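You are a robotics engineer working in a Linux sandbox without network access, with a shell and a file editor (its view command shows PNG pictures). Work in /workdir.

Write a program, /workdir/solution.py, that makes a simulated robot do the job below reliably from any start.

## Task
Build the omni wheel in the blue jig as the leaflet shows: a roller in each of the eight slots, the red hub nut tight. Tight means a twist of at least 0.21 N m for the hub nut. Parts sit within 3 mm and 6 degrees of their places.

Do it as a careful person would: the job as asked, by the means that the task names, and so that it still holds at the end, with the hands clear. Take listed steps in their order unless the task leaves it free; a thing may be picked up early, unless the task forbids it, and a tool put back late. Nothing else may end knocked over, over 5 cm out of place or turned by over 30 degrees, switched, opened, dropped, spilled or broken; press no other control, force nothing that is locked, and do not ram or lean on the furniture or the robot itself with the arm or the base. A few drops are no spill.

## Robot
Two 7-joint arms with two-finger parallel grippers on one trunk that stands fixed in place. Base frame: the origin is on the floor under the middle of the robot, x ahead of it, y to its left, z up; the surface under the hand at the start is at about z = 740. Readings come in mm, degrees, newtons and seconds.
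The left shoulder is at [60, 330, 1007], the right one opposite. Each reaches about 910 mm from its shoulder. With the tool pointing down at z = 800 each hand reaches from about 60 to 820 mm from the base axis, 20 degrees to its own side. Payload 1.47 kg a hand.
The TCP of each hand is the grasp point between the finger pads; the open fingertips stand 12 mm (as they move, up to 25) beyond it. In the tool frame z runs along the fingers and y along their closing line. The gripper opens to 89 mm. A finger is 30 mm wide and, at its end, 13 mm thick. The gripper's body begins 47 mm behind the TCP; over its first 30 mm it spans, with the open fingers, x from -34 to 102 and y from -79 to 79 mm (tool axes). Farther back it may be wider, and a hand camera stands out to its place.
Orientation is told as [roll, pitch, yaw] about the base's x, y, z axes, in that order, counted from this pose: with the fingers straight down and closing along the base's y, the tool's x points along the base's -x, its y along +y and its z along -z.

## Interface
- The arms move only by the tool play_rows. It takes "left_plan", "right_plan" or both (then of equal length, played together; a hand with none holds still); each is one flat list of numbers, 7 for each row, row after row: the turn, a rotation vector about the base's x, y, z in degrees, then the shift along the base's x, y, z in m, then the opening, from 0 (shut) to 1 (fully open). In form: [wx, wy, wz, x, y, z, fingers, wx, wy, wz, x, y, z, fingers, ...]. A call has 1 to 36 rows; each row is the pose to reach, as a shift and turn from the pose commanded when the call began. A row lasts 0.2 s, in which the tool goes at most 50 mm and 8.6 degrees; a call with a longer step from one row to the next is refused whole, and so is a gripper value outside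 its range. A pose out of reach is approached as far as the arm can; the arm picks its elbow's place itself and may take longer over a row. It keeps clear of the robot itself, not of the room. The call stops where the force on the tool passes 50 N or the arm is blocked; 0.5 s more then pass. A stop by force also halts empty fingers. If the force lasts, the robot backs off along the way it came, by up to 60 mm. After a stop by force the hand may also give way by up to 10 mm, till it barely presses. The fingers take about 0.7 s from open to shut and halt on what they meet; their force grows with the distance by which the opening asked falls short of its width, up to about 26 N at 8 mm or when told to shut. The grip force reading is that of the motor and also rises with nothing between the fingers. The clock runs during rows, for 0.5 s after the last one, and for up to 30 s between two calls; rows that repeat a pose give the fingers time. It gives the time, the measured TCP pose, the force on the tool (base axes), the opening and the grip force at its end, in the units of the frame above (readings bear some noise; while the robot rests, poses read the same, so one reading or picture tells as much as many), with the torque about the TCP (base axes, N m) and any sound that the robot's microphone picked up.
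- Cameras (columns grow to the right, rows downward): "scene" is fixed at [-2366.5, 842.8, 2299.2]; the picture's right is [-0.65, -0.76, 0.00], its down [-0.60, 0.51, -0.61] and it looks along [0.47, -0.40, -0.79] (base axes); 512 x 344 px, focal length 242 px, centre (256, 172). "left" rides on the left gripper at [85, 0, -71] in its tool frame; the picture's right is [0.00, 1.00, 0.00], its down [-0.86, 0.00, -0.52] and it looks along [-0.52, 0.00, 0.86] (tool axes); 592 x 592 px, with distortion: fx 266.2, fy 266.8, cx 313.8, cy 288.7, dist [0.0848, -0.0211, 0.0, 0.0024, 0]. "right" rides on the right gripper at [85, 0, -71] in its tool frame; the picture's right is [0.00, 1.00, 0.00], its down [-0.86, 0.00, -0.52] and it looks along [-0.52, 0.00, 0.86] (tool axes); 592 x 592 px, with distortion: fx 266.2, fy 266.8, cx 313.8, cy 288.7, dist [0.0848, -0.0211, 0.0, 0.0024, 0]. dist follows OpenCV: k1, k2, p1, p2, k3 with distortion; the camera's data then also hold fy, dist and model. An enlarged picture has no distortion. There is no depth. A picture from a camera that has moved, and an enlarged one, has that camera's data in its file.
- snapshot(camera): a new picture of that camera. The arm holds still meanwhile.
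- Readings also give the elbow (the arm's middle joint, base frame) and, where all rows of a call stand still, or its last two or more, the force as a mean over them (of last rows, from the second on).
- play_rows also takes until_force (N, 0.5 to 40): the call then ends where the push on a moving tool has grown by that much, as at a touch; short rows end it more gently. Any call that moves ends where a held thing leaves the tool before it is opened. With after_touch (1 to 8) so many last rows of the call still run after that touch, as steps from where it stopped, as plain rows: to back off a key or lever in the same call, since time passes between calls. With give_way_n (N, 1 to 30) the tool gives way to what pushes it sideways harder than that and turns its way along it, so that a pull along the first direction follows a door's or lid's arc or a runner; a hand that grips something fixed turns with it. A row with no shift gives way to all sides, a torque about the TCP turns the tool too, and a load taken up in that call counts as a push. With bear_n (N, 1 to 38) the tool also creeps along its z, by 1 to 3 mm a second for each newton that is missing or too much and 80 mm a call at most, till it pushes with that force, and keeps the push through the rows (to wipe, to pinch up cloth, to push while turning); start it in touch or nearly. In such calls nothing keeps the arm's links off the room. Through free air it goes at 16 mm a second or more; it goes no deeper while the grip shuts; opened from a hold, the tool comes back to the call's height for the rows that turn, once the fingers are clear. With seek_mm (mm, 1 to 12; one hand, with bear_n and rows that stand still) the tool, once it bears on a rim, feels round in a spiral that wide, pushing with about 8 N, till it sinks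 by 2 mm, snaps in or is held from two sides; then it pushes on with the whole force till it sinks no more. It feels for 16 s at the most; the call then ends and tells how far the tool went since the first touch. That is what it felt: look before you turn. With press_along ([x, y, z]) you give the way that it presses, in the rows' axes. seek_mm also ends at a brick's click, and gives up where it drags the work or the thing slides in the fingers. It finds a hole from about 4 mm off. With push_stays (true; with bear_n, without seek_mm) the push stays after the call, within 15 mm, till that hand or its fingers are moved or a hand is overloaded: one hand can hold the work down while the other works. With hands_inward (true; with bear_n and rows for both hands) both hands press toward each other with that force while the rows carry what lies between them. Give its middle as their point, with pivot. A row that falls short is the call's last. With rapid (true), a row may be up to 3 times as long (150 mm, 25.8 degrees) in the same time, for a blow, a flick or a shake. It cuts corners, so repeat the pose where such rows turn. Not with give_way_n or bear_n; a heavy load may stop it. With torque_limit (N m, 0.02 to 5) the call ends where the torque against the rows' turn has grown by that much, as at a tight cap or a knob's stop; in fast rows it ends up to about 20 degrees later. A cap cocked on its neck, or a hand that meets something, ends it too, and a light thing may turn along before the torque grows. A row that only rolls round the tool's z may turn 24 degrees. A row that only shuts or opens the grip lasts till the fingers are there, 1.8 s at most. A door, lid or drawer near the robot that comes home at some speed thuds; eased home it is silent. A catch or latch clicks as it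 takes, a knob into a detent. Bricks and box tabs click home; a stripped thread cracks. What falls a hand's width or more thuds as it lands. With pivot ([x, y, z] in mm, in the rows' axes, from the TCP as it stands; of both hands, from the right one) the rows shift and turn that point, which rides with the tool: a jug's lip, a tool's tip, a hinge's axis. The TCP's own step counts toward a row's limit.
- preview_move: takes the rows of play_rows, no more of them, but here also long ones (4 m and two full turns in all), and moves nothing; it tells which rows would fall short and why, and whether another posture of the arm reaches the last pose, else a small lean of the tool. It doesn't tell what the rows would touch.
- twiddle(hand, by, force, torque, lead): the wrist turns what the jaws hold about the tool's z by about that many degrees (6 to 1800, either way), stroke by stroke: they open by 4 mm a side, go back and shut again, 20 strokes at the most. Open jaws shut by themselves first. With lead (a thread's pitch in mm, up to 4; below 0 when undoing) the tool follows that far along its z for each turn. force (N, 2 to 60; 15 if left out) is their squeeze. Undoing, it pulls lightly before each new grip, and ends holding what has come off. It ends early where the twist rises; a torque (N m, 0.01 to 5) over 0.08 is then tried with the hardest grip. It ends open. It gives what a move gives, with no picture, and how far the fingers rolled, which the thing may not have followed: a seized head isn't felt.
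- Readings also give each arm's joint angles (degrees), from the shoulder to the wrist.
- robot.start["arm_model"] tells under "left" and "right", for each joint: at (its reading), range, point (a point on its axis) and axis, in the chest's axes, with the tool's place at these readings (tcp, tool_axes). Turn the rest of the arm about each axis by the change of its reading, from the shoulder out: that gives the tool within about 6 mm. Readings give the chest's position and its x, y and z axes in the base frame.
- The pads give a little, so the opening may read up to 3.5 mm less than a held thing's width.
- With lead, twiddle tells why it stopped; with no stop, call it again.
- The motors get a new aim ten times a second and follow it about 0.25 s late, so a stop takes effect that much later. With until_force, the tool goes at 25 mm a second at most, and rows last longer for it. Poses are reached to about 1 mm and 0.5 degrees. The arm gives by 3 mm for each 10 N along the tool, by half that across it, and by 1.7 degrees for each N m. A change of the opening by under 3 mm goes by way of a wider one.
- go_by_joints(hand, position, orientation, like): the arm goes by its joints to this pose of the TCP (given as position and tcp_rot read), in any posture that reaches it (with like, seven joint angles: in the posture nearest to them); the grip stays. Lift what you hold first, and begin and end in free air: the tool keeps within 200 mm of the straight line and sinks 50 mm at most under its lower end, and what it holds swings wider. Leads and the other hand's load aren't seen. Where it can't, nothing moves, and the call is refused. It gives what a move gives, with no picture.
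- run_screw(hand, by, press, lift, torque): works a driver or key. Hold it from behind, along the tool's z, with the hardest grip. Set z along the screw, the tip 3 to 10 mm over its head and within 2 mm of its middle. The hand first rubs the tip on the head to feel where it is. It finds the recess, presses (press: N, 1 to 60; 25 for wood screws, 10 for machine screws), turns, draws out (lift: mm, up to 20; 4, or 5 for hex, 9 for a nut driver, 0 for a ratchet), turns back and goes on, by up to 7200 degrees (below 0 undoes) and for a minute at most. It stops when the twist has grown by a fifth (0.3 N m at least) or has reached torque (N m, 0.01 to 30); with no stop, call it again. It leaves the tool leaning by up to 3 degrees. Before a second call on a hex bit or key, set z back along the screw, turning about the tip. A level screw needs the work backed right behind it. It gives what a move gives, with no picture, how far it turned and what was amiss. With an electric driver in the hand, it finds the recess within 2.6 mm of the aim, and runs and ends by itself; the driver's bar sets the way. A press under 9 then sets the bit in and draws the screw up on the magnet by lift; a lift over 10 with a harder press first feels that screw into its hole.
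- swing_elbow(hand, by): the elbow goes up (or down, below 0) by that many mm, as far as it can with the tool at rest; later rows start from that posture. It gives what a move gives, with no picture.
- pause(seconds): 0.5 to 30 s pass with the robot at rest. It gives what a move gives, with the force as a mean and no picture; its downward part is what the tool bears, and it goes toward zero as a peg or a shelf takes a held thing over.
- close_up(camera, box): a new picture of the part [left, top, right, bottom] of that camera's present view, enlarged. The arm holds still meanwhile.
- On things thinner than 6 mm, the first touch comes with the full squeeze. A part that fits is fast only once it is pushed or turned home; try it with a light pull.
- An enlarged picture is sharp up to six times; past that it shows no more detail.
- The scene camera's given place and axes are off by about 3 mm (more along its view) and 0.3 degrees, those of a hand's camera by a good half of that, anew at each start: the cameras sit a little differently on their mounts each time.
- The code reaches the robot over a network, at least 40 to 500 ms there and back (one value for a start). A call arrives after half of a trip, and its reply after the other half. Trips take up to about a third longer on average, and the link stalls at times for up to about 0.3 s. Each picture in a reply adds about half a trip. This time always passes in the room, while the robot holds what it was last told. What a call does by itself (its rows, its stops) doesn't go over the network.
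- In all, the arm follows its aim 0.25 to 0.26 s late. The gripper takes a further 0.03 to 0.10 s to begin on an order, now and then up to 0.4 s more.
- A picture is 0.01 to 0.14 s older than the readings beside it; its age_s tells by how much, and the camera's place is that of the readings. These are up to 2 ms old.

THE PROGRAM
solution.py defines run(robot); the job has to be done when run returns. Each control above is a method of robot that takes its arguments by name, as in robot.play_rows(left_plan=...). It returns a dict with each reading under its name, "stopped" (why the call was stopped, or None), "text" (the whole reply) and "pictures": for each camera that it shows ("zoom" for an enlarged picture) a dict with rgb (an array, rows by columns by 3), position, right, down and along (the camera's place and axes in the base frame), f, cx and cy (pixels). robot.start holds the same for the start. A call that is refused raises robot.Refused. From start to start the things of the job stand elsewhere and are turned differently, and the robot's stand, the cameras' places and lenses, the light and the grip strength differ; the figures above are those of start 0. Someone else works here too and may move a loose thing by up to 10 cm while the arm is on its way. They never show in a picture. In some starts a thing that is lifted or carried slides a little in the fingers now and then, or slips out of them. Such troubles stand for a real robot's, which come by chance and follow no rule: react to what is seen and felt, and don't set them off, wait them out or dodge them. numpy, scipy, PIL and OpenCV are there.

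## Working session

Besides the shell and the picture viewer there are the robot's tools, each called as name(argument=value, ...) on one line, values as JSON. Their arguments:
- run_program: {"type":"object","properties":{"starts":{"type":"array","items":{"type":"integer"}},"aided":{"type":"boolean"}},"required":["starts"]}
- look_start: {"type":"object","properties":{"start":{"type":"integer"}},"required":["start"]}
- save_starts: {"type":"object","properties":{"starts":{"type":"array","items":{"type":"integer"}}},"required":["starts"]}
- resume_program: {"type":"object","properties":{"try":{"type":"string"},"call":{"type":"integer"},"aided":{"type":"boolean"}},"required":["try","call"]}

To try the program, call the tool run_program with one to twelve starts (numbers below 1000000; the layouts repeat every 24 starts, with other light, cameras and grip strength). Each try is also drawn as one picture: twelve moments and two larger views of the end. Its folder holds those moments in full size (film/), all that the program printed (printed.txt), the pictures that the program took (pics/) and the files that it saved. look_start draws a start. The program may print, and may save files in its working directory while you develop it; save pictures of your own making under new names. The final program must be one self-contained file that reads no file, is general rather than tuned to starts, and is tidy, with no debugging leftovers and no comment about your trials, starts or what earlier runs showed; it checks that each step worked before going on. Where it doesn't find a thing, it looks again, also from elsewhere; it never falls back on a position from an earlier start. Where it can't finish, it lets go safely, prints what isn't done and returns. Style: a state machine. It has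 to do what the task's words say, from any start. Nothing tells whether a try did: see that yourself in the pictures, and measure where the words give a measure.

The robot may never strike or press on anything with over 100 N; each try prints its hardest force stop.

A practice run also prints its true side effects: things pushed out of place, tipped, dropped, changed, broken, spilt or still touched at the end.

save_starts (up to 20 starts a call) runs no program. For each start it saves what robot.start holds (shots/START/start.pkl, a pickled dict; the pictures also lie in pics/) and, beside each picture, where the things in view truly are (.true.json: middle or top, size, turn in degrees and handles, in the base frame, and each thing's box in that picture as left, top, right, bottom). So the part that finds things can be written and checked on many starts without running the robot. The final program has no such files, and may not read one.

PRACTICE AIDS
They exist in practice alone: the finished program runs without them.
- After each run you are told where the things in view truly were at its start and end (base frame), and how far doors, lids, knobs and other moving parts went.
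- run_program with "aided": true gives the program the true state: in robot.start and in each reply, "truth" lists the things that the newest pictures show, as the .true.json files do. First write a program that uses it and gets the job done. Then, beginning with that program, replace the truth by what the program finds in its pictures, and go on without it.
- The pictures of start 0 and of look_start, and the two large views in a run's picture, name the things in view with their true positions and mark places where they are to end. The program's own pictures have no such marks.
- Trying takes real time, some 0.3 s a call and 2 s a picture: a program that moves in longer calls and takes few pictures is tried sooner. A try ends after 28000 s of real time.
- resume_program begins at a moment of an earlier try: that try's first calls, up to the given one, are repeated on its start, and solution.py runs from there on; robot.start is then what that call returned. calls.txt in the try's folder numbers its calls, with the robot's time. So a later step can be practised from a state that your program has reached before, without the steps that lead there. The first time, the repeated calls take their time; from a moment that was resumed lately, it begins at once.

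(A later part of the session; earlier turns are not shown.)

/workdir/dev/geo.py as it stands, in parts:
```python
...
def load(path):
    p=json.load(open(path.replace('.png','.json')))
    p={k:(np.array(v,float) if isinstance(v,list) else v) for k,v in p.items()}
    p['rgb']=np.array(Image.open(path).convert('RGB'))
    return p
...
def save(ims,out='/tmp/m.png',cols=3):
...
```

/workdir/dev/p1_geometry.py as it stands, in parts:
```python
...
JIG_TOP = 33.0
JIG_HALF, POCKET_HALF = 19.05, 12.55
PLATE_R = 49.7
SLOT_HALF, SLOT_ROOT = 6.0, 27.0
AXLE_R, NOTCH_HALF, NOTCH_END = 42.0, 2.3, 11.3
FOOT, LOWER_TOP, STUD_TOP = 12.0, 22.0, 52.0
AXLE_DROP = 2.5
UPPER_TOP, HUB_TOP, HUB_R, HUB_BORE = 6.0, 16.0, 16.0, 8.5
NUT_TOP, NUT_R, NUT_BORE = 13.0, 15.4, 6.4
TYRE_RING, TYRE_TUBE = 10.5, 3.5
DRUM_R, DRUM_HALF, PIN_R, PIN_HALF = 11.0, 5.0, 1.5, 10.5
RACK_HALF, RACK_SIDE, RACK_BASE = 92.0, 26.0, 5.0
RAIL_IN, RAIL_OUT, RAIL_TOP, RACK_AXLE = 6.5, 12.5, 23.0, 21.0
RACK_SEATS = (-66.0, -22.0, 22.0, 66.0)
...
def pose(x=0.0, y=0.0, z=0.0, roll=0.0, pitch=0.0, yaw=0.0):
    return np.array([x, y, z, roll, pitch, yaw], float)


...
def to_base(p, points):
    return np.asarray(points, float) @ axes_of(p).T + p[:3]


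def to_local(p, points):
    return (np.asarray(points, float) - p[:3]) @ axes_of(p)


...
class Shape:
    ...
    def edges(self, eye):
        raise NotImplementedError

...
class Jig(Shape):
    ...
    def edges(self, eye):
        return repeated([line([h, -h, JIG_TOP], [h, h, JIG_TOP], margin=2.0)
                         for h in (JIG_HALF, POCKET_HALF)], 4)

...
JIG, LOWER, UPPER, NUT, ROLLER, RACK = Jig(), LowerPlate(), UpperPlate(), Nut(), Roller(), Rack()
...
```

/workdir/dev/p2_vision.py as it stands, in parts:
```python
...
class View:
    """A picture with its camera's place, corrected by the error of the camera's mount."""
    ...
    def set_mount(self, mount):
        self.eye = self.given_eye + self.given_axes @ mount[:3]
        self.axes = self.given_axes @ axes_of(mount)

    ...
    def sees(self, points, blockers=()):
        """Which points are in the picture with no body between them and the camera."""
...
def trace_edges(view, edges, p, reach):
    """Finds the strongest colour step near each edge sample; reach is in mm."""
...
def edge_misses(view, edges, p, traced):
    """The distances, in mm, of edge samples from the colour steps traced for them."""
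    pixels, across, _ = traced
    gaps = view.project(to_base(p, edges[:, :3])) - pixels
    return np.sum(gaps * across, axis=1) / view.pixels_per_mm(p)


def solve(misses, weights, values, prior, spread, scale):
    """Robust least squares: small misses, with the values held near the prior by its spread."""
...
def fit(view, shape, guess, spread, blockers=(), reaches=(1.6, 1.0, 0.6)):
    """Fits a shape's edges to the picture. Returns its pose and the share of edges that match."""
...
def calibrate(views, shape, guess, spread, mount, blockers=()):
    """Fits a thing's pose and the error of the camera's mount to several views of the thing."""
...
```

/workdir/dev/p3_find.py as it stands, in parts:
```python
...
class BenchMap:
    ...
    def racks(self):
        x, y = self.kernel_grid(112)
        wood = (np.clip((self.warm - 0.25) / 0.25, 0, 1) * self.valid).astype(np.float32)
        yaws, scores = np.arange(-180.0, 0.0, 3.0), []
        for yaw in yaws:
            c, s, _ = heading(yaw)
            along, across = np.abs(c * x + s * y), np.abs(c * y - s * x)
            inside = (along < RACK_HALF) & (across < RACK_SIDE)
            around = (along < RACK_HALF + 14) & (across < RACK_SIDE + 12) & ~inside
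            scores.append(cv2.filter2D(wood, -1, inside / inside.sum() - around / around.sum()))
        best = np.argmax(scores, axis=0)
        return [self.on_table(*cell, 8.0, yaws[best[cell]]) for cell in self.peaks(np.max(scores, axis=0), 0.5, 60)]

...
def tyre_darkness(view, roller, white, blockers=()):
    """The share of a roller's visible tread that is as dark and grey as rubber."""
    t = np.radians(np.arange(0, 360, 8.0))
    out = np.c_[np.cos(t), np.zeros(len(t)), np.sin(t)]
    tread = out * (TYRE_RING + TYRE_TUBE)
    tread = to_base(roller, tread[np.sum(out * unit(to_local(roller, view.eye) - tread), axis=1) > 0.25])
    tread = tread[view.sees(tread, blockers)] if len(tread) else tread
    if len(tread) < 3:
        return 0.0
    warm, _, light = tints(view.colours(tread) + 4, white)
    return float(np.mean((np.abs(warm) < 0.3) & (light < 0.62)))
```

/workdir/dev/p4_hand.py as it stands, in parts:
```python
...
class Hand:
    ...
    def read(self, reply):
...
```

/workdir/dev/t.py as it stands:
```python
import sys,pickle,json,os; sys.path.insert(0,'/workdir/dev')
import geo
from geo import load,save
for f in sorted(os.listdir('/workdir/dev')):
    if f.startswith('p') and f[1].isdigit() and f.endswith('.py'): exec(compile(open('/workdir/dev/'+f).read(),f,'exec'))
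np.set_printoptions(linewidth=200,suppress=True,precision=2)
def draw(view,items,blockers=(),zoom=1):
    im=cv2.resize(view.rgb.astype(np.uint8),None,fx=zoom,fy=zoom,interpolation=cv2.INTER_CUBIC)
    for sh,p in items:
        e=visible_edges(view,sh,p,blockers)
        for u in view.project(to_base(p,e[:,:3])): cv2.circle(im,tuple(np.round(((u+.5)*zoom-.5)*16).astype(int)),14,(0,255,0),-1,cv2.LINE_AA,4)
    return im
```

```bash
cd /workdir; head -c 5000 runs/008_start0/log.txt; echo; tail -n 5 runs/008_start0/log.txt; cat runs/008_start0/printed.txt | head -30; cat dev/geo.py dev/mont.py; ls shots/0 shots/0/pics; cat shots/0/pics/000_scene.true.json | head -c 2500
```

```text
  #3 5.4 l [ 540.  170. 1080.    0.  -10.   10.] err [-0.2 -0.2 -0.1 -0.1 -0.1 -0.1] F [-0.8  0.9 -0.6] T [-0.01, -0.03, 0.01] w 89.1  
  #4 7.0 r [ 540. -170. 1080.    0.  -10.  -10.] err [-0.2  0.  -0.1  0.1  0.3 -0.3] F [ 0.3  0.5 -0.6] T [-0.04, 0.01, 0.01] w 88.8  
[ 875.31 -111.    740.      0.      0.     19.5 ]
  #7 12.3 r [ 420. -420. 1000.    0.    0.  -60.] err [ 1.   0.5 -0.6  0.   0.1  0. ] F [-0.1 -0.9  0.4] T [0.04, 0.0, -0.01] w 88.8  
  #8 15.3 l [731.6  63.  887.9  -4.   -6.9   5.9] err [-1.3  0.3 -0.2  0.   0.3  0.5] F [0.1 0.5 0.6] T [0.04, 0.01, -0.02] w 89.1  
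  #10 18.7 l [707.2 110.3 881.    0.   -0.   65.7] err [ 0.8  0.1  0.1  0.2  0.  -0.3] F [ 0.  -0.1  0.6] T [0.01, -0.02, -0.01] w 89.1  
  #12 21.9 l [641.4 103.7 881.    0.   -0.  125.7] err [ 0.4  0.3 -0.   0.1 -0.1  0. ] F [ 0.2 -0.5 -0.5] T [-0.02, 0.01, -0.01] w 89.1  
  #14 25.1 l [614.1  43.4 881.    0.   -0.  185.7] err [-0.3 -0.4 -0.6  0.   0.2  0. ] F [-0.4 -0.7 -0.9] T [-0.01, -0.02, -0.01] w 89.1  
  #16 28.3 l [652.8 -10.3 881.    0.   -0.  245.7] err [ 0.2  0.  -0.  -0.1 -0.1 -0.1] F [-0.5  0.  -0.1] T [-0.02, -0.01, 0.0] w 89.1  
  #18 31.5 l [680.3  49.6 860.9   0.   -0.  305.7] err [ 0.1  0.2  0.7 -0.2  0.   0. ] F [0.5 0.8 0.2] T [0.02, -0.02, -0.02] w 89.1  
  #20 37.0 l [663.7  21.3 866.2  -0.1   0.  151.5] err [ 0.2  0.8  0.2 -0.  -0.1  0.3] F [-0.3  0.   0.6] T [-0.03, 0.01, -0.02] w 89.1  
  #21 42.2 l [647.1  -7.1 871.    0.   -0.   -2.7] err [ 0.1 -0.3  0.5  0.1 -0.2 -0.1] F [-0.9  1.   0. ] T [-0.01, -0.01, -0.01] w 89.1  
  #23 45.4 l [581.3  -3.6 850.9   0.   -0.   57.3] err [ 0.1  0.2 -1.  -0.1  0.  -0.2] F [-0.1  0.6  0.2] T [-0.02, 0.05, 0.05] w 89.1  
  #25 49.4 l [525.3  31.7 871.    0.    0.  147.3] err [ 0.1 -0.5  0.4  0.2 -0.1  0.2] F [-0.4  0.3  0.1] T [-0.01, -0.07, -0.02] w 89.1  
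  #27 52.6 l [580.6  -4.2 850.9   0.   -0.  207.3] err [-0.3  0.3 -0.5 -0.1  0.3 -0.1] F [-0.3 -0.9  0.3] T [0.0, -0.02, -0.01] w 89.1  
  #29 56.6 l [581.2  -4.4 850.9   0.   -0.  297.3] err [ 0.3  0.2  0.3  0.2  0.1 -0.1] F [ 0.3  0.3 -0.4] T [0.0, 0.0, 0.0] w 89.1  
  #31 61.8 l [613.1  82.3 858.6   0.1   0.  154.5] err [-0.6 -0.3 -0.2 -0.3  0.2  0.4] F [-0.5  0.4 -0.3] T [0.02, -0.01, -0.01] w 89.1  
  #32 66.8 l [644.8 169.  864.    0.   -0.   11.5] err [ 0.5 -0.4 -0.7  0.  -0.3  0.1] F [-0.3  0.3 -1.3] T [0.03, 0.0, -0.03] w 89.1  
  #34 70.0 l [579.7 152.  842.8   0.   -0.   71.5] err [-0.7  0.4  1.5  0.1  0.2 -0.4] F [ 0.9  0.5 -0.1] T [-0.01, 0.0, -0.01] w 89.1  
  #36 74.0 l [519.2 176.6 864.    0.   -0.  161.5] err [ 0.5  0.6  0.   0.3 -0.1  0.1] F [-0.8 -0.5  0.6] T [0.01, 0.0, 0.04] w 89.1  
  #38 77.2 l [584.1 158.8 842.8   0.   -0.  221.5] err [-0.2 -0.1 -0.5 -0.2 -0.2 -0.3] F [-0.5  0.5 -0.1] T [0.02, 0.0, -0.01] w 89.1  
  #40 81.3 l [578.2 159.1 842.8   0.   -0.  311.5] err [ 0.2 -0.1 -0.3 -0.1  0.1  0.4] F [ 0.5 -0.2  0.9] T [0.0, -0.02, 0.01] w 89.1  
  #42 86.7 l [668.2 261.2 859.1  -2.   -3.4 171.5] err [ 0.4  0.3 -0.1 -0.1 -0.1  0.2] F [ 0.7 -0.3 -0.2] T [0.02, -0.01, -0.01] w 89.1  
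  #43 91.7 l [758.7 364.2 864.9  -4.   -6.9  30.3] err [-0.9 -0.4 -0.1  0.2  0.2 -0.2] F [ 0.5 -0.6 -0.2] T [0.03, -0.04, -0.02] w 89.1  
  #45 95.9 l [683.8 388.3 858.    0.   -0.  120.1] err [-0.4 -0.3  0.1  0.1 -0.2 -0.1] F [0.4 0.3 0.5] T [0.01, 0.0, -0.01] w 89.1  
  #47 99.7 l [659.7 297.8 858.    0.   -0.  210.1] err [ 0.8  0.8  0.6  0.1  0.1 -0.2] F [-0.2 -0.3  0.4] T [-0.03, -0.01, -0.01] w 89.1  
  #49 104.7 l [758.8 298.  864.9   4.   -6.9 329.8] err [-0.2 -0.4 -0.1 -0.2  0.   0.1] F [ 0.6 -0.7 -0.4] T [0.01, -0.02, 0.03] w 89.1  
  #51 109.9 l [589.3 358.8 932.4   1.9  -3.5 194.9] err [-0.4  0.2 -0.4 -0.  -0.   0.4] F [0.3 0.2 0.4] T [0.0, 0.0, 0.02] w 89.1  
  #52 114.9 l [ 420.  420. 1000.    0.    0.   60.] err [ 0.4  0.4  0.7 -0.2  0.  -0.1] F [-0.3 -0.4  0. ] T [0.03, 0.02, 0.0] w 89.1  
  #53 119.6 r [718.9  35.  892.6   8.2 -13.8   0.5] err [-0.3 -0.7  0.8  0.  -0.1 -0. ] F [-0.3 -0.5  0.1] T [-0.03, -0.04, -0.02] w 88.8  
  #55 123.0 r [701.8 -14.3 880.    8.    0.  -58.5] err [ 0.1  0.2 -0.3  0.1 -0.2  0.2] F [ 0.   0.2 -0.1] T [0.01, -0.01, 0.0] w 88.8  
  #57 126.4 r [ 648.4   -8.2  881.     0.    -0.  -118.5] err [-0.3  0.6 -0.1 -0.2 -0.1 -0. ] F [ 0.7 -0.3 -0.6] T [0.01, 0.01, 0.02] w 88.8  
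  #59 129.6 r [ 613.8   48.3  881.     0.    -0.  -178.5] err [-0.7 -0.8 -0.3 -0.2  0.2  0.1] F [ 0.  -0.1  0.4] T [-0.02, -0.01, 0.0] w 88.8  
  #61 133.0 r [ 632.6   98.6  880.    -8.    -0.  -238.5] err [ 0.5  0.1  0.4  0.3 -0.1 -0.3] F [0.  0.4 0. ] T [0.01, 0.03, -0.02] w 88.8  
  #63 136.4 r [ 669.8   44.   860.1   -4.    -6.9 -298.3] err [-0.2  0.3 -0.1 -0.1  0.  -0. ] F [ 0.2  0.3 -0.2] T [0.01, -0.02, -0.01] w 88.8  
  #65 141.8 r [ 639.5  -80.2  869.    -2.    -3.5 -156.1] err [ 0.2 -0.4 -0.1  0.1 -0.   0.1] F [ 0.  -0.2 -0.2] T [0.0, 0.01, -0.03] w 88.8  
  #66 147.1 r [ 609.3 -204.6  878.     0.    -0.   -13.8] err [ 0.6  0.2  0.  -0.1  0.1 -0.1] F [-0.1  0.2  0.2] T [-0.01, 0.01, 0.0] w 
  #81 177.9 r [ 540.6 -170.9  842.1    0.    -0.  -131.4] err [ 0.7 -0.  -0.2  0.  -0.2 -0.2] F [-0.5  0.3 -0.5] T [-0.04, 0.0, 0.03] w 88.8  
  #83 181.1 r [ 478.1 -153.7  861.1    0.    -0.  -191.4] err [ 0.5 -0.4  0.  -0.2  0.1  0.5] F [-0.7  0.2 -0.3] T [-0.01, 0.02, 0.03] w 88.8  
  #85 183.5 r [ 540.1 -163.6  842.1    0.    -0.  -221.4] err [-0.6  0.2  0.8  0.  -0.2 -0.3] F [ 0.2 -0.1  0.4] T [0.01, -0.01, 0.04] w 88.8  
  #87 186.7 r [ 557.3 -101.1  861.1    0.    -0.  -281.4] err [ 0.5 -0.1 -0.2  0.   0.   0.1] F [ 0.5 -0.6 -0.4] T [-0.04, 0.0, -0.03] w 88.8  
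  #89 189.1 r [ 547.4 -163.1  842.1    0.    -0.  -311.4] err [-0.1 -0.2 -0.2 -0.1  0.  -0. ] F [ 0.4 -0.4 -0.7] T [0.0, 0.01, 0.01] w 88.8  
import json, numpy as np, cv2
from PIL import Image
def load(path):
    p=json.load(open(path.replace('.png','.json')))
    p={k:(np.array(v,float) if isinstance(v,list) else v) for k,v in p.items()}
    p['rgb']=np.array(Image.open(path).convert('RGB'))
    return p
def project(pic,P):
    d=np.asarray(P,float)-pic['position']
    z=d@pic['along']; x=d@pic['right']/z; y=d@pic['down']/z
    if pic.get('dist') is not None:
        k1,k2,p1,p2,k3=pic['dist']; r2=x*x+y*y; g=1+r2*(k1+r2*(k2+r2*k3))
        x,y=x*g+2*p1*x*y+p2*(r2+2*x*x), y*g+p1*(r2+2*y*y)+2*p2*x*y
    return np.stack([pic['cx']+pic['f']*x, pic['cy']+pic.get('fy',pic['f'])*y],-1)
def ray(pic,uv):
    u,v=uv
    x=(u-pic['cx'])/pic['f']; y=(v-pic['cy'])/pic.get('fy',pic['f'])
    if pic.get('dist') is not None:
        x,y=cv2.undistortPoints(np.array([[[x,y]]],float),np.eye(3),pic['dist'])[0,0]
    d=pic['along']+x*pic['right']+y*pic['down']
    return d/np.linalg.norm(d)
def onz(pic,uv,z):
    d=ray(pic,uv); return pic['position']+d*(z-pic['position'][2])/d[2]
def plane(pic,c,ex,ey,half,res,grid=5):
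    n=int(2*half*res); t=(np.arange(n)+.5)/res-half
    P=np.array(c,float)+t[None,:,None]*np.array(ex,float)+t[:,None,None]*np.array(ey,float)
    uv=project(pic,P).astype(np.float32)
    im=cv2.remap(pic['rgb'],uv[...,0],uv[...,1],cv2.INTER_CUBIC)
    if grid:
        o=im.copy()
        for k in np.arange(-(half//grid)*grid,half,grid):
            q=int(round((k+half)*res)); col=(255,0,0) if k==0 else (0,255,0) if k%(2*grid)==0 else (0,255,255)
            cv2.line(o,(q,0),(q,n),col,1); cv2.line(o,(0,q),(n,q),col,1)
        im=cv2.addWeighted(im,.75,o,.25,0)
    return im
def top(pic,c,half,res,yaw=0,grid=5):
    a=np.radians(yaw)
    return plane(pic,c,[np.cos(a),np.sin(a),0],[np.sin(a),-np.cos(a),0],half,res,grid)
def side(pic,c,half,res,grid=5):
    d=np.array(c)-pic['position']; d[2]=0; d/=np.linalg.norm(d)
    return plane(pic,c,[d[1],-d[0],0],[0,0,-1],half,res,grid)
def save(ims,out='/tmp/m.png',cols=3):
    h=max(i.shape[0] for i in ims); w=max(i.shape[1] for i in ims)
    cols=min(cols,len(ims)); rows=(len(ims)+cols-1)//cols
    M=np.zeros((h*rows,w*cols,3),np.uint8)
    for k,i in enumerate(ims):
        if i.ndim==2: i=np.dstack([i]*3)
        M[k//cols*h:k//cols*h+i.shape[0],k%cols*w:k%cols*w+i.shape[1]]=i
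    Image.fromarray(M).save(out)
import sys
from PIL import Image
import numpy as np
def mont(files,out,cols=3,rot=False,size=None):
    ims=[Image.open(f).convert('RGB') for f in files]
    if rot: ims=[i.rotate(180) for i in ims]
    if size: ims=[i.resize((size,int(size*i.height/i.width)),Image.LANCZOS) for i in ims]
    w=max(i.width for i in ims);h=max(i.height for i in ims)
    rows=(len(ims)+cols-1)//cols
    M=Image.new('RGB',(w*min(cols,len(ims)),h*rows))
    for k,i in enumerate(ims): M.paste(i,(k%cols*w,k//cols*h))
    M.save(out)
if __name__=='__main__':
    import argparse
    a=argparse.ArgumentParser();a.add_argument('f',nargs='+');a.add_argument('-c',type=int,default=3);a.add_argument('-r',action='store_true');a.add_argument('-s',type=int);a.add_argument('-o',default='/tmp/m.png')
    a=a.parse_args();mont(a.f,a.o,a.c,a.r,a.s)
shots/0:
pics
start.pkl

shots/0/pics:
000_left.json
000_left.png
000_left.true.json
000_right.json
000_right.png
000_right.true.json
000_scene.json
000_scene.png
000_scene.true.json
{"time_s": 0.0, "things": [{"name": "lower spoke plate", "centre": [581.0, -4.0, 766.0], "size": [99.0, 99.0, 52.0], "yaw": -58.0, "tilt": 0, "foot_top_z": [740.0, 792.0], "box": [147, 65, 156, 70]}, {"name": "upper spoke plate", "centre": [581.0, 156.0, 748.0], "size": [99.0, 99.0, 16.0], "yaw": 59.0, "tilt": 0, "foot_top_z": [740.0, 756.0]}, {"name": "wheel roller", "centre": [538.0, -123.0, 761.0], "size": [21.0, 28.0, 28.0], "yaw": 7.0, "tilt": 11, "foot_top_z": [745.0, 777.0]}, {"name": "wheel roller", "centre": [544.0, -167.0, 761.0], "size": [21.0, 28.0, 28.0], "yaw": 7.0, "tilt": 11, "foot_top_z": [745.0, 777.0]}, {"name": "wheel roller", "centre": [549.0, -211.0, 761.0], "size": [21.0, 28.0, 28.0], "yaw": 7.0, "tilt": 11, "foot_top_z": [745.0,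 777.0]}, {"name": "wheel roller", "centre": [555.0, -254.0, 761.0], "size": [21.0, 28.0, 28.0], "yaw": 7.0, "tilt": 11, "foot_top_z": [745.0, 777.0]}, {"name": "wheel roller", "centre": [666.0, -126.0, 761.0], "size": [21.0, 28.0, 28.0], "yaw": 13.0, "tilt": 11, "foot_top_z": [745.0, 777.0]}, {"name": "wheel roller", "centre": [676.0, -169.0, 761.0], "size": [21.0, 28.0, 28.0], "yaw": 13.0, "tilt": 11, "foot_top_z": [745.0, 777.0]}, {"name": "wheel roller", "centre": [686.0, -212.0, 761.0], "size": [21.0, 28.0, 28.0], "yaw": 13.0, "tilt": 11, "foot_top_z": [745.0, 777.0]}, {"name": "wheel roller", "centre": [696.0, -255.0, 761.0], "size": [21.0, 28.0, 28.0], "yaw": 13.0, "tilt": 11, "foot_top_z": [745.0, 777.0]}, {"name": "hub nut", "centre": [717.0, 331.0, 746.0], "size": [32.0, 32.0, 13.0], "yaw": -79.0, "tilt": 0, "foot_top_z": [740.0, 753.0]}, {"name": "roller rack", "centre": [546.0, -189.0, 751.0], "size": [184.0, 52.0, 23.0], "yaw": -83.0, "tilt": 0, "foot_top_z": [740.0, 763.0]}, {"name": "roller rack", "centre": [681.0, -191.0, 751.0], "size": [184.0, 52.0, 23.0], "yaw": -77.0, "tilt": 0, "foot_top_z": [740.0, 763.0], "box": [155, 57, 167, 64]}, {"name": "leaflet", "centre": [968.0, -79.0, 873.0], "size": [420.0, 193.0, 265.0], "yaw": -70.0, "tilt": 0, "foot_top_z": [740.0, 1005.0], "box": [121, 26, 161, 62]}]}
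```

View /workdir/runs/008_start0/film.png

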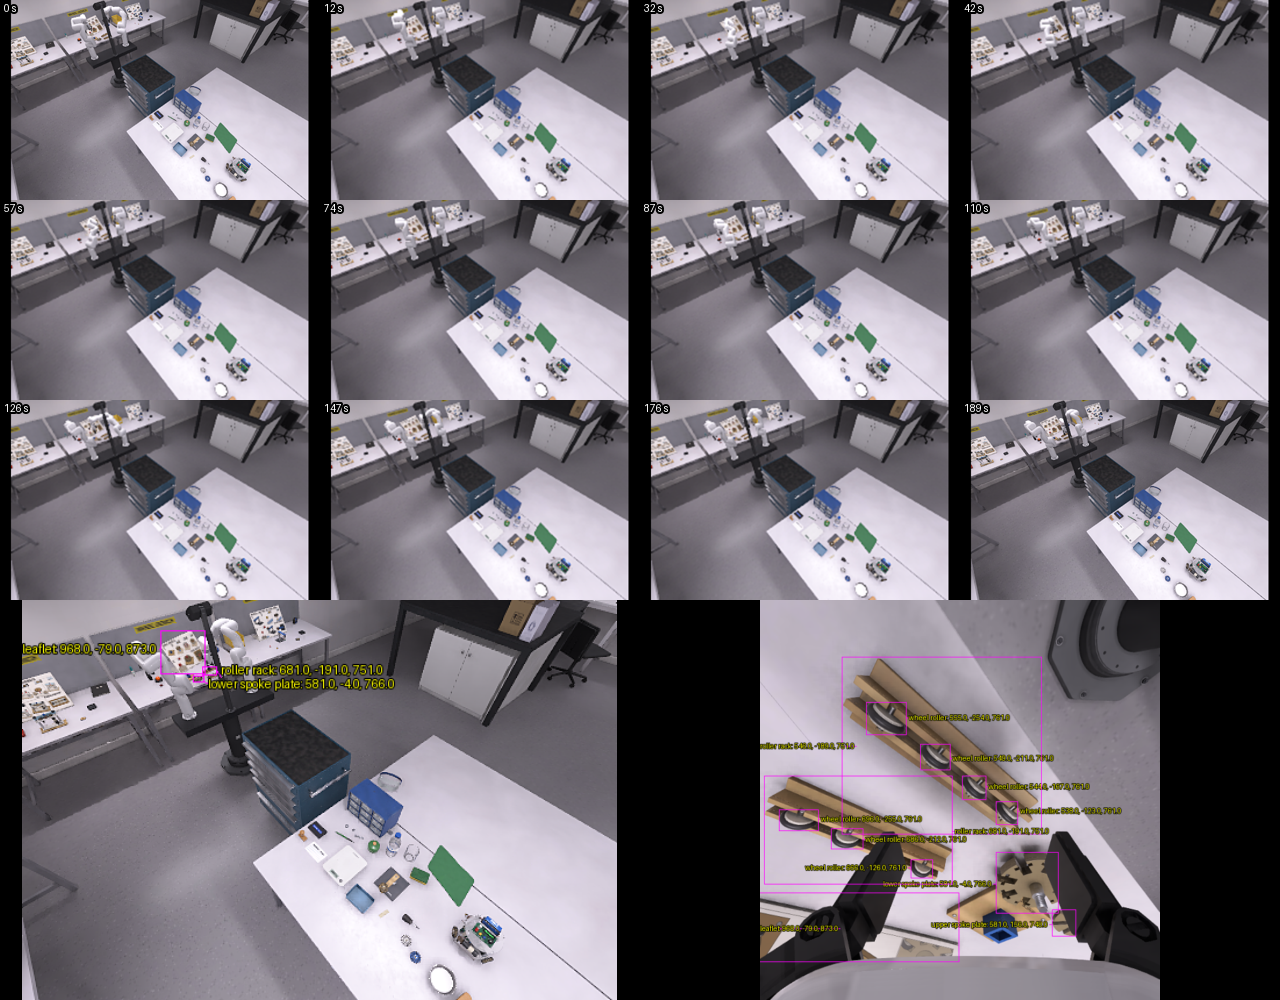

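```bash
cd /workdir; cat > /tmp/c1.py <<'E'
exec(open('/workdir/dev/t.py').read())
D=pickle.load(open('runs/008_start0/data.pkl','rb'))
M={}
for n in ('jigL','jigR'):
    vs=[View(p) for p in D[n]]
    p,m,q=calibrate(vs,JIG,pose(680,50,740),[5,5,1,.3,.3,3],np.zeros(6)); print(n,p,m,q); M[n[-1]]=m
    for v in vs:
        v.set_mount(m); print('   ',fit(v,JIG,p,[2,2,.01,.01,.01,3]))
for n,sh,g,s in (('lower',LOWER,pose(581,-4,740,yaw=-58),'L'),('upper',UPPER,pose(581,156,740,yaw=59),'L'),('nut',NUT,pose(717,331,740,yaw=-79),'L'),('rack',RACK,pose(546,-189,740,yaw=-83),'R'),('roller',ROLLER,pose(544,-167,761,yaw=-83),'R')):
    vs=[View(p) for p in D[n]]
    p,m,q=calibrate(vs,sh,g,[5,5,1,.3,.3,3],M[s]); print(n,p,m,q)
pickle.dump(M,open('/tmp/M.pkl','wb'))
ims=[]
for n,sh,g,s in (('lower',LOWER,pose(581,-4,740,yaw=-58),'L'),('rack',RACK,pose(546,-189,740,yaw=-83),'R')):
    for k in (0,1,2):
        v=View(D[n][k],M[s]); p,q=fit(v,sh,g,[2,2,.01,.01,.01,3]); print(n,k,p,q); ims.append(draw(v,[(sh,p)]))
save(ims)
E
python /tmp/c1.py
```

```text
jigL [680.14  50.5  739.41   0.1    0.17   0.04] [ 0.18  0.14  0.93 -0.15 -0.01 -0.1 ] 0.9989035129547119
    (array([680.13,  50.49, 739.41,   0.1 ,   0.17,   0.03]), 0.9736841917037964)
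    (array([679.99,  50.52, 739.41,   0.1 ,   0.17,   0.07]), 1.0)
    (array([680.35,  50.49, 739.41,   0.1 ,   0.17,   0.01]), 1.0)
    (array([680.02,  50.54, 739.41,   0.1 ,   0.17,   0.01]), 1.0)
    (array([680.25,  50.52, 739.41,   0.1 ,   0.17,   0.01]), 0.9934210777282715)
    (array([680.16,  50.47, 739.41,   0.1 ,   0.17,  -0.01]), 0.9934210777282715)
jigR [679.23  50.39 740.92   0.18   0.42   0.1 ] [-1.17 -1.66  2.68  0.42 -0.13  0.06] 0.9435595870018005
    (array([679.28,  50.25, 740.92,   0.18,   0.42,  -0.04]), 1.0)
    (array([679.14,  50.46, 740.92,   0.18,   0.42,   0.06]), 0.9934210777282715)
    (array([679.29,  50.36, 740.92,   0.18,   0.42,   0.1 ]), 1.0)
    (array([679.22,  50.35, 740.92,   0.18,   0.42,   0.06]), 1.0)
    (array([679.19,  50.42, 740.92,   0.18,   0.42,   0.12]), 0.8026315569877625)
    (array([679.24,  50.83, 740.92,   0.18,   0.42,   0.15]), 1.0)
lower [580.76  -2.73 740.19   0.02  -0.04 -57.72] [ 0.21  0.07  0.85 -0.25 -0.04  0.06] 0.8869097828865051
upper [581.19 156.43 740.15   0.02   0.04  58.68] [ 0.22  0.27  0.07 -0.32 -0.   -0.11] 0.9484975337982178
nut [717.25 331.85 739.26   0.33  -0.02 -79.26] [ 0.08  1.27  1.6   0.27 -0.01 -0.04] 0.9270465970039368
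rack [ 545.68 -188.39  741.56   -0.89    0.11  -82.69] [-2.14 -2.07  1.75  0.11  0.11  0.12] 0.6850927472114563
roller [ 542.77 -166.28  761.97   -0.1    -0.    -82.71] [-1.01 -1.97  1.38  0.19 -0.19  0.01] 0.7126861214637756
lower 0 [580.6   -2.79 740.    -0.     0.   -57.53] 0.7477400302886963
lower 1 [580.64  -2.99 740.     0.    -0.   -57.58] 0.8010490536689758
lower 2 [580.96  -2.61 740.    -0.    -0.   -57.6 ] 0.7636037468910217
rack 0 [ 545.69 -188.34  740.     -0.     -0.    -82.93] 0.43074482679367065
rack 1 [ 545.97 -188.33  740.     -0.      0.    -82.76] 0.44636020064353943
rack 2 [ 545.66 -188.49  740.      0.      0.    -82.66] 0.4526353180408478
```

View /tmp/m.png

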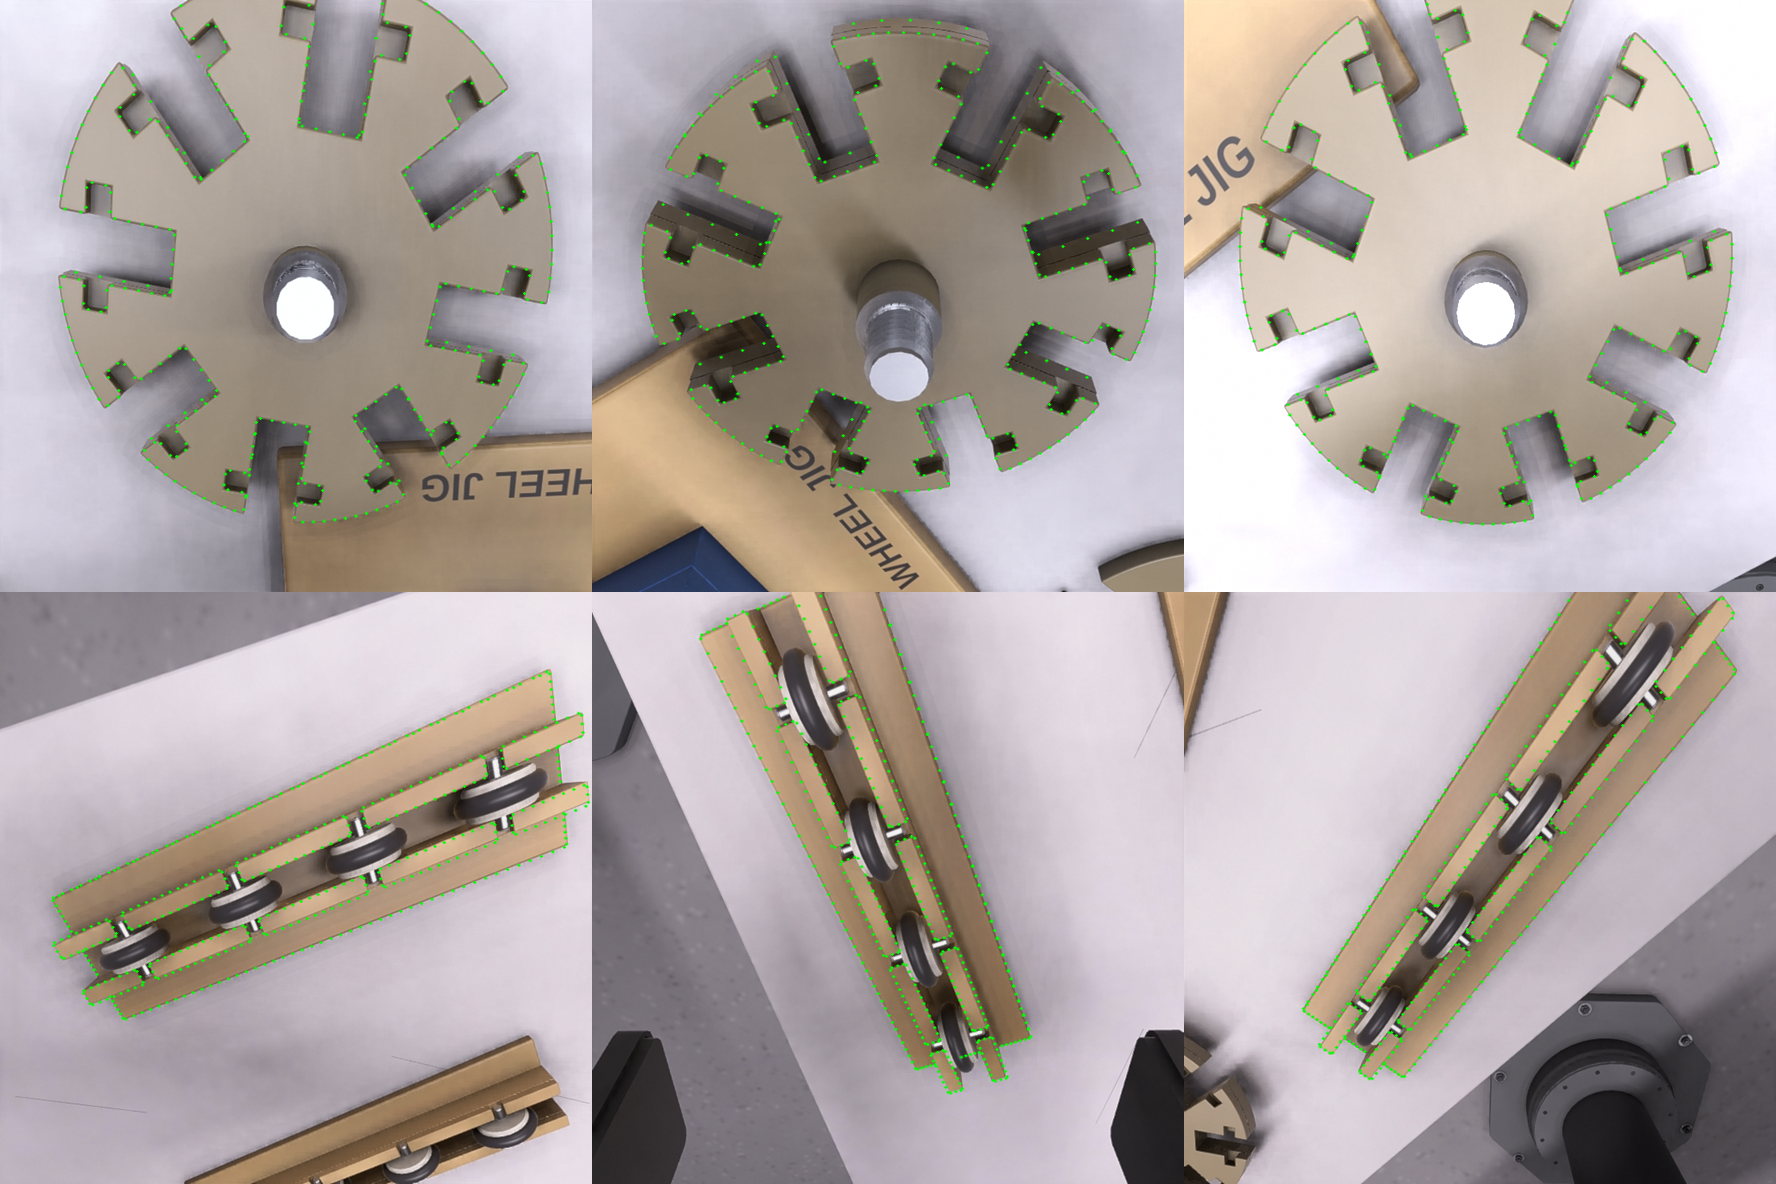

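```bash
cd /workdir; cat > /tmp/c2.py <<'E'
exec(open('/workdir/dev/t.py').read())
D=pickle.load(open('runs/008_start0/data.pkl','rb')); M=pickle.load(open('/tmp/M.pkl','rb'))
G=globals()
def joint(sets,dims,mount,reaches=(1.2,0.8,0.5,0.4)):
    views={n:[View(p) for p in D[n]] for n,_,_ in sets}
    x0=np.r_[mount,np.concatenate([g for _,_,g in sets]),[G[d] for d in dims]]
    prior=x0.copy(); prior[:6]=0
    spread=np.r_[1.5,1.5,1.5,.25,.25,.25,np.tile([3,3,2,.3,.3,3],len(sets)),[2.]*len(dims)]
    x=x0.copy(); nd=len(dims)
    def setx(x):
        for d,v in zip(dims,x[len(x)-nd:]): G[d]=v
        for vs in views.values():
            for v in vs: v.set_mount(x[:6])
    for reach in reaches:
        setx(x); data=[]
        for i,(n,sh,g) in enumerate(sets):
            p=x[6+6*i:12+6*i]
            for v in views[n]:
                e=sh.edges(to_local(p,v.eye)); m=v.sees(to_base(p,e[:,:3]),[(sh,p)])
                J=[]
                for d in dims:
                    o=G[d]
                    for dd in (1e-3,-1e-3):
                        G[d]=o+dd; e2=sh.edges(to_local(p,v.eye)); G[d]=o
                        if e2.shape==e.shape: J.append((e2-e)[m]/dd); break
                    else: J.append(0*e[m])
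                data.append((i,v,e[m],np.array(J),trace_edges(v,e[m],p,reach)))
        d0=x[len(x)-nd:].copy()
        def misses(x):
            for vs in views.values():
                for v in vs: v.set_mount(x[:6])
            return np.concatenate([edge_misses(v,e+np.tensordot(x[len(x)-nd:]-d0,J,1),x[6+6*i:12+6*i],t) for i,v,e,J,t in data])
        w=np.concatenate([t[2] for *_,t in data])
        x=solve(misses,w,x,prior,spread,reach/2)
    setx(x)
    r=misses(x); print('mount',x[:6],'rms',np.sqrt(np.average(r**2,weights=w)))
    for i,(n,_,_) in enumerate(sets): print(n,x[6+6*i:12+6*i])
    print({d:round(G[d],2) for d in dims}); return x
xl=joint([('jigL',JIG,pose(680.1,50.5,739.5)),('lower',LOWER,pose(580.8,-2.8,740,yaw=-57.7)),('upper',UPPER,pose(581.2,156.4,740,yaw=58.7)),('nut',NUT,pose(717.2,331.8,739.5,yaw=-79.3))],
 ['JIG_HALF','POCKET_HALF','PLATE_R','SLOT_HALF','SLOT_ROOT','AXLE_R','NOTCH_HALF','NOTCH_END','FOOT','HUB_R','HUB_TOP','HUB_BORE','UPPER_TOP','NUT_TOP','NUT_R','NUT_BORE'],M['L'])
xr=joint([('jigR',JIG,pose(679.2,50.4,741)),('rack',RACK,pose(545.7,-188.4,741,yaw=-82.7)),('roller',ROLLER,pose(542.8,-166.3,762,yaw=-82.7))],
 ['RACK_HALF','RACK_SIDE','RACK_BASE','RAIL_IN','RAIL_OUT','RAIL_TOP','TYRE_RING','TYRE_TUBE','DRUM_R','DRUM_HALF','PIN_R'],M['R'])
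pickle.dump({'L':xl[:6],'R':xr[:6]},open('/tmp/M2.pkl','wb'))
ims=[]
for k in range(8):
    v=View(D['roller'][k],xr[:6]); p,q=fit(v,ROLLER,xr[18:24],[2,2,.01,3,.01,3]); print(k,p,q); ims.append(draw(v,[(ROLLER,p)])[100:500,100:500])
save(ims,cols=4)
E
python /tmp/c2.py
```

```text
mount [-0.23 -0.17  1.05 -0.25  0.11 -0.04] rms 0.14142992498941645
jigL [680.2   50.58 739.6    0.2    0.04   0.12]
lower [580.8   -2.74 739.69   0.02  -0.04 -57.59]
upper [581.18 156.41 738.93   0.03  -0.02  58.66]
nut [717.18 331.85 740.98   0.17  -0.   -79.13]
{'JIG_HALF': np.float64(18.96), 'POCKET_HALF': np.float64(12.54), 'PLATE_R': np.float64(49.85), 'SLOT_HALF': np.float64(5.98), 'SLOT_ROOT': np.float64(26.83), 'AXLE_R': np.float64(41.98), 'NOTCH_HALF': np.float64(2.44), 'NOTCH_END': np.float64(11.28), 'FOOT': np.float64(10.7), 'HUB_R': np.float64(15.48), 'HUB_TOP': np.float64(15.84), 'HUB_BORE': np.float64(8.32), 'UPPER_TOP': np.float64(5.8), 'NUT_TOP': np.float64(11.51), 'NUT_R': np.float64(15.38), 'NUT_BORE': np.float64(6.39)}
mount [-1.04 -2.88  3.    0.1  -0.21  0.09] rms 0.1400850813604669
jigR [679.29  50.22 741.05  -0.12   0.26  -0.03]
rack [ 545.63 -188.4   741.62    0.06   -0.02  -82.83]
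roller [ 542.78 -166.26  761.02    0.05    0.    -82.68]
{'RACK_HALF': np.float64(92.03), 'RACK_SIDE': np.float64(26.06), 'RACK_BASE': np.float64(3.52), 'RAIL_IN': np.float64(6.12), 'RAIL_OUT': np.float64(11.78), 'RAIL_TOP': np.float64(21.1), 'TYRE_RING': np.float64(10.82), 'TYRE_TUBE': np.float64(2.99), 'DRUM_R': np.float64(10.89), 'DRUM_HALF': np.float64(5.03), 'PIN_R': np.float64(0.88)}
0 [ 542.64 -166.24  761.02   -0.27    0.    -82.99] 0.9309988617897034
1 [ 542.52 -166.43  761.02   -0.35    0.    -83.05] 0.8635008335113525
2 [ 542.87 -166.32  761.02   -0.22    0.    -82.74] 0.9766544103622437
3 [ 542.65 -166.25  761.02   -0.07    0.    -82.54] 0.8092260360717773
4 [ 542.79 -166.22  761.02    0.1     0.    -82.74] 0.9480835795402527
5 [ 542.82 -166.31  761.02    0.33    0.    -82.32] 0.8196612596511841
6 [ 542.83 -166.25  761.02   -0.15    0.    -82.68] 0.9986091256141663
7 [ 542.8  -166.16  761.02   -0.22    0.    -82.9 ] 0.8336233496665955
```

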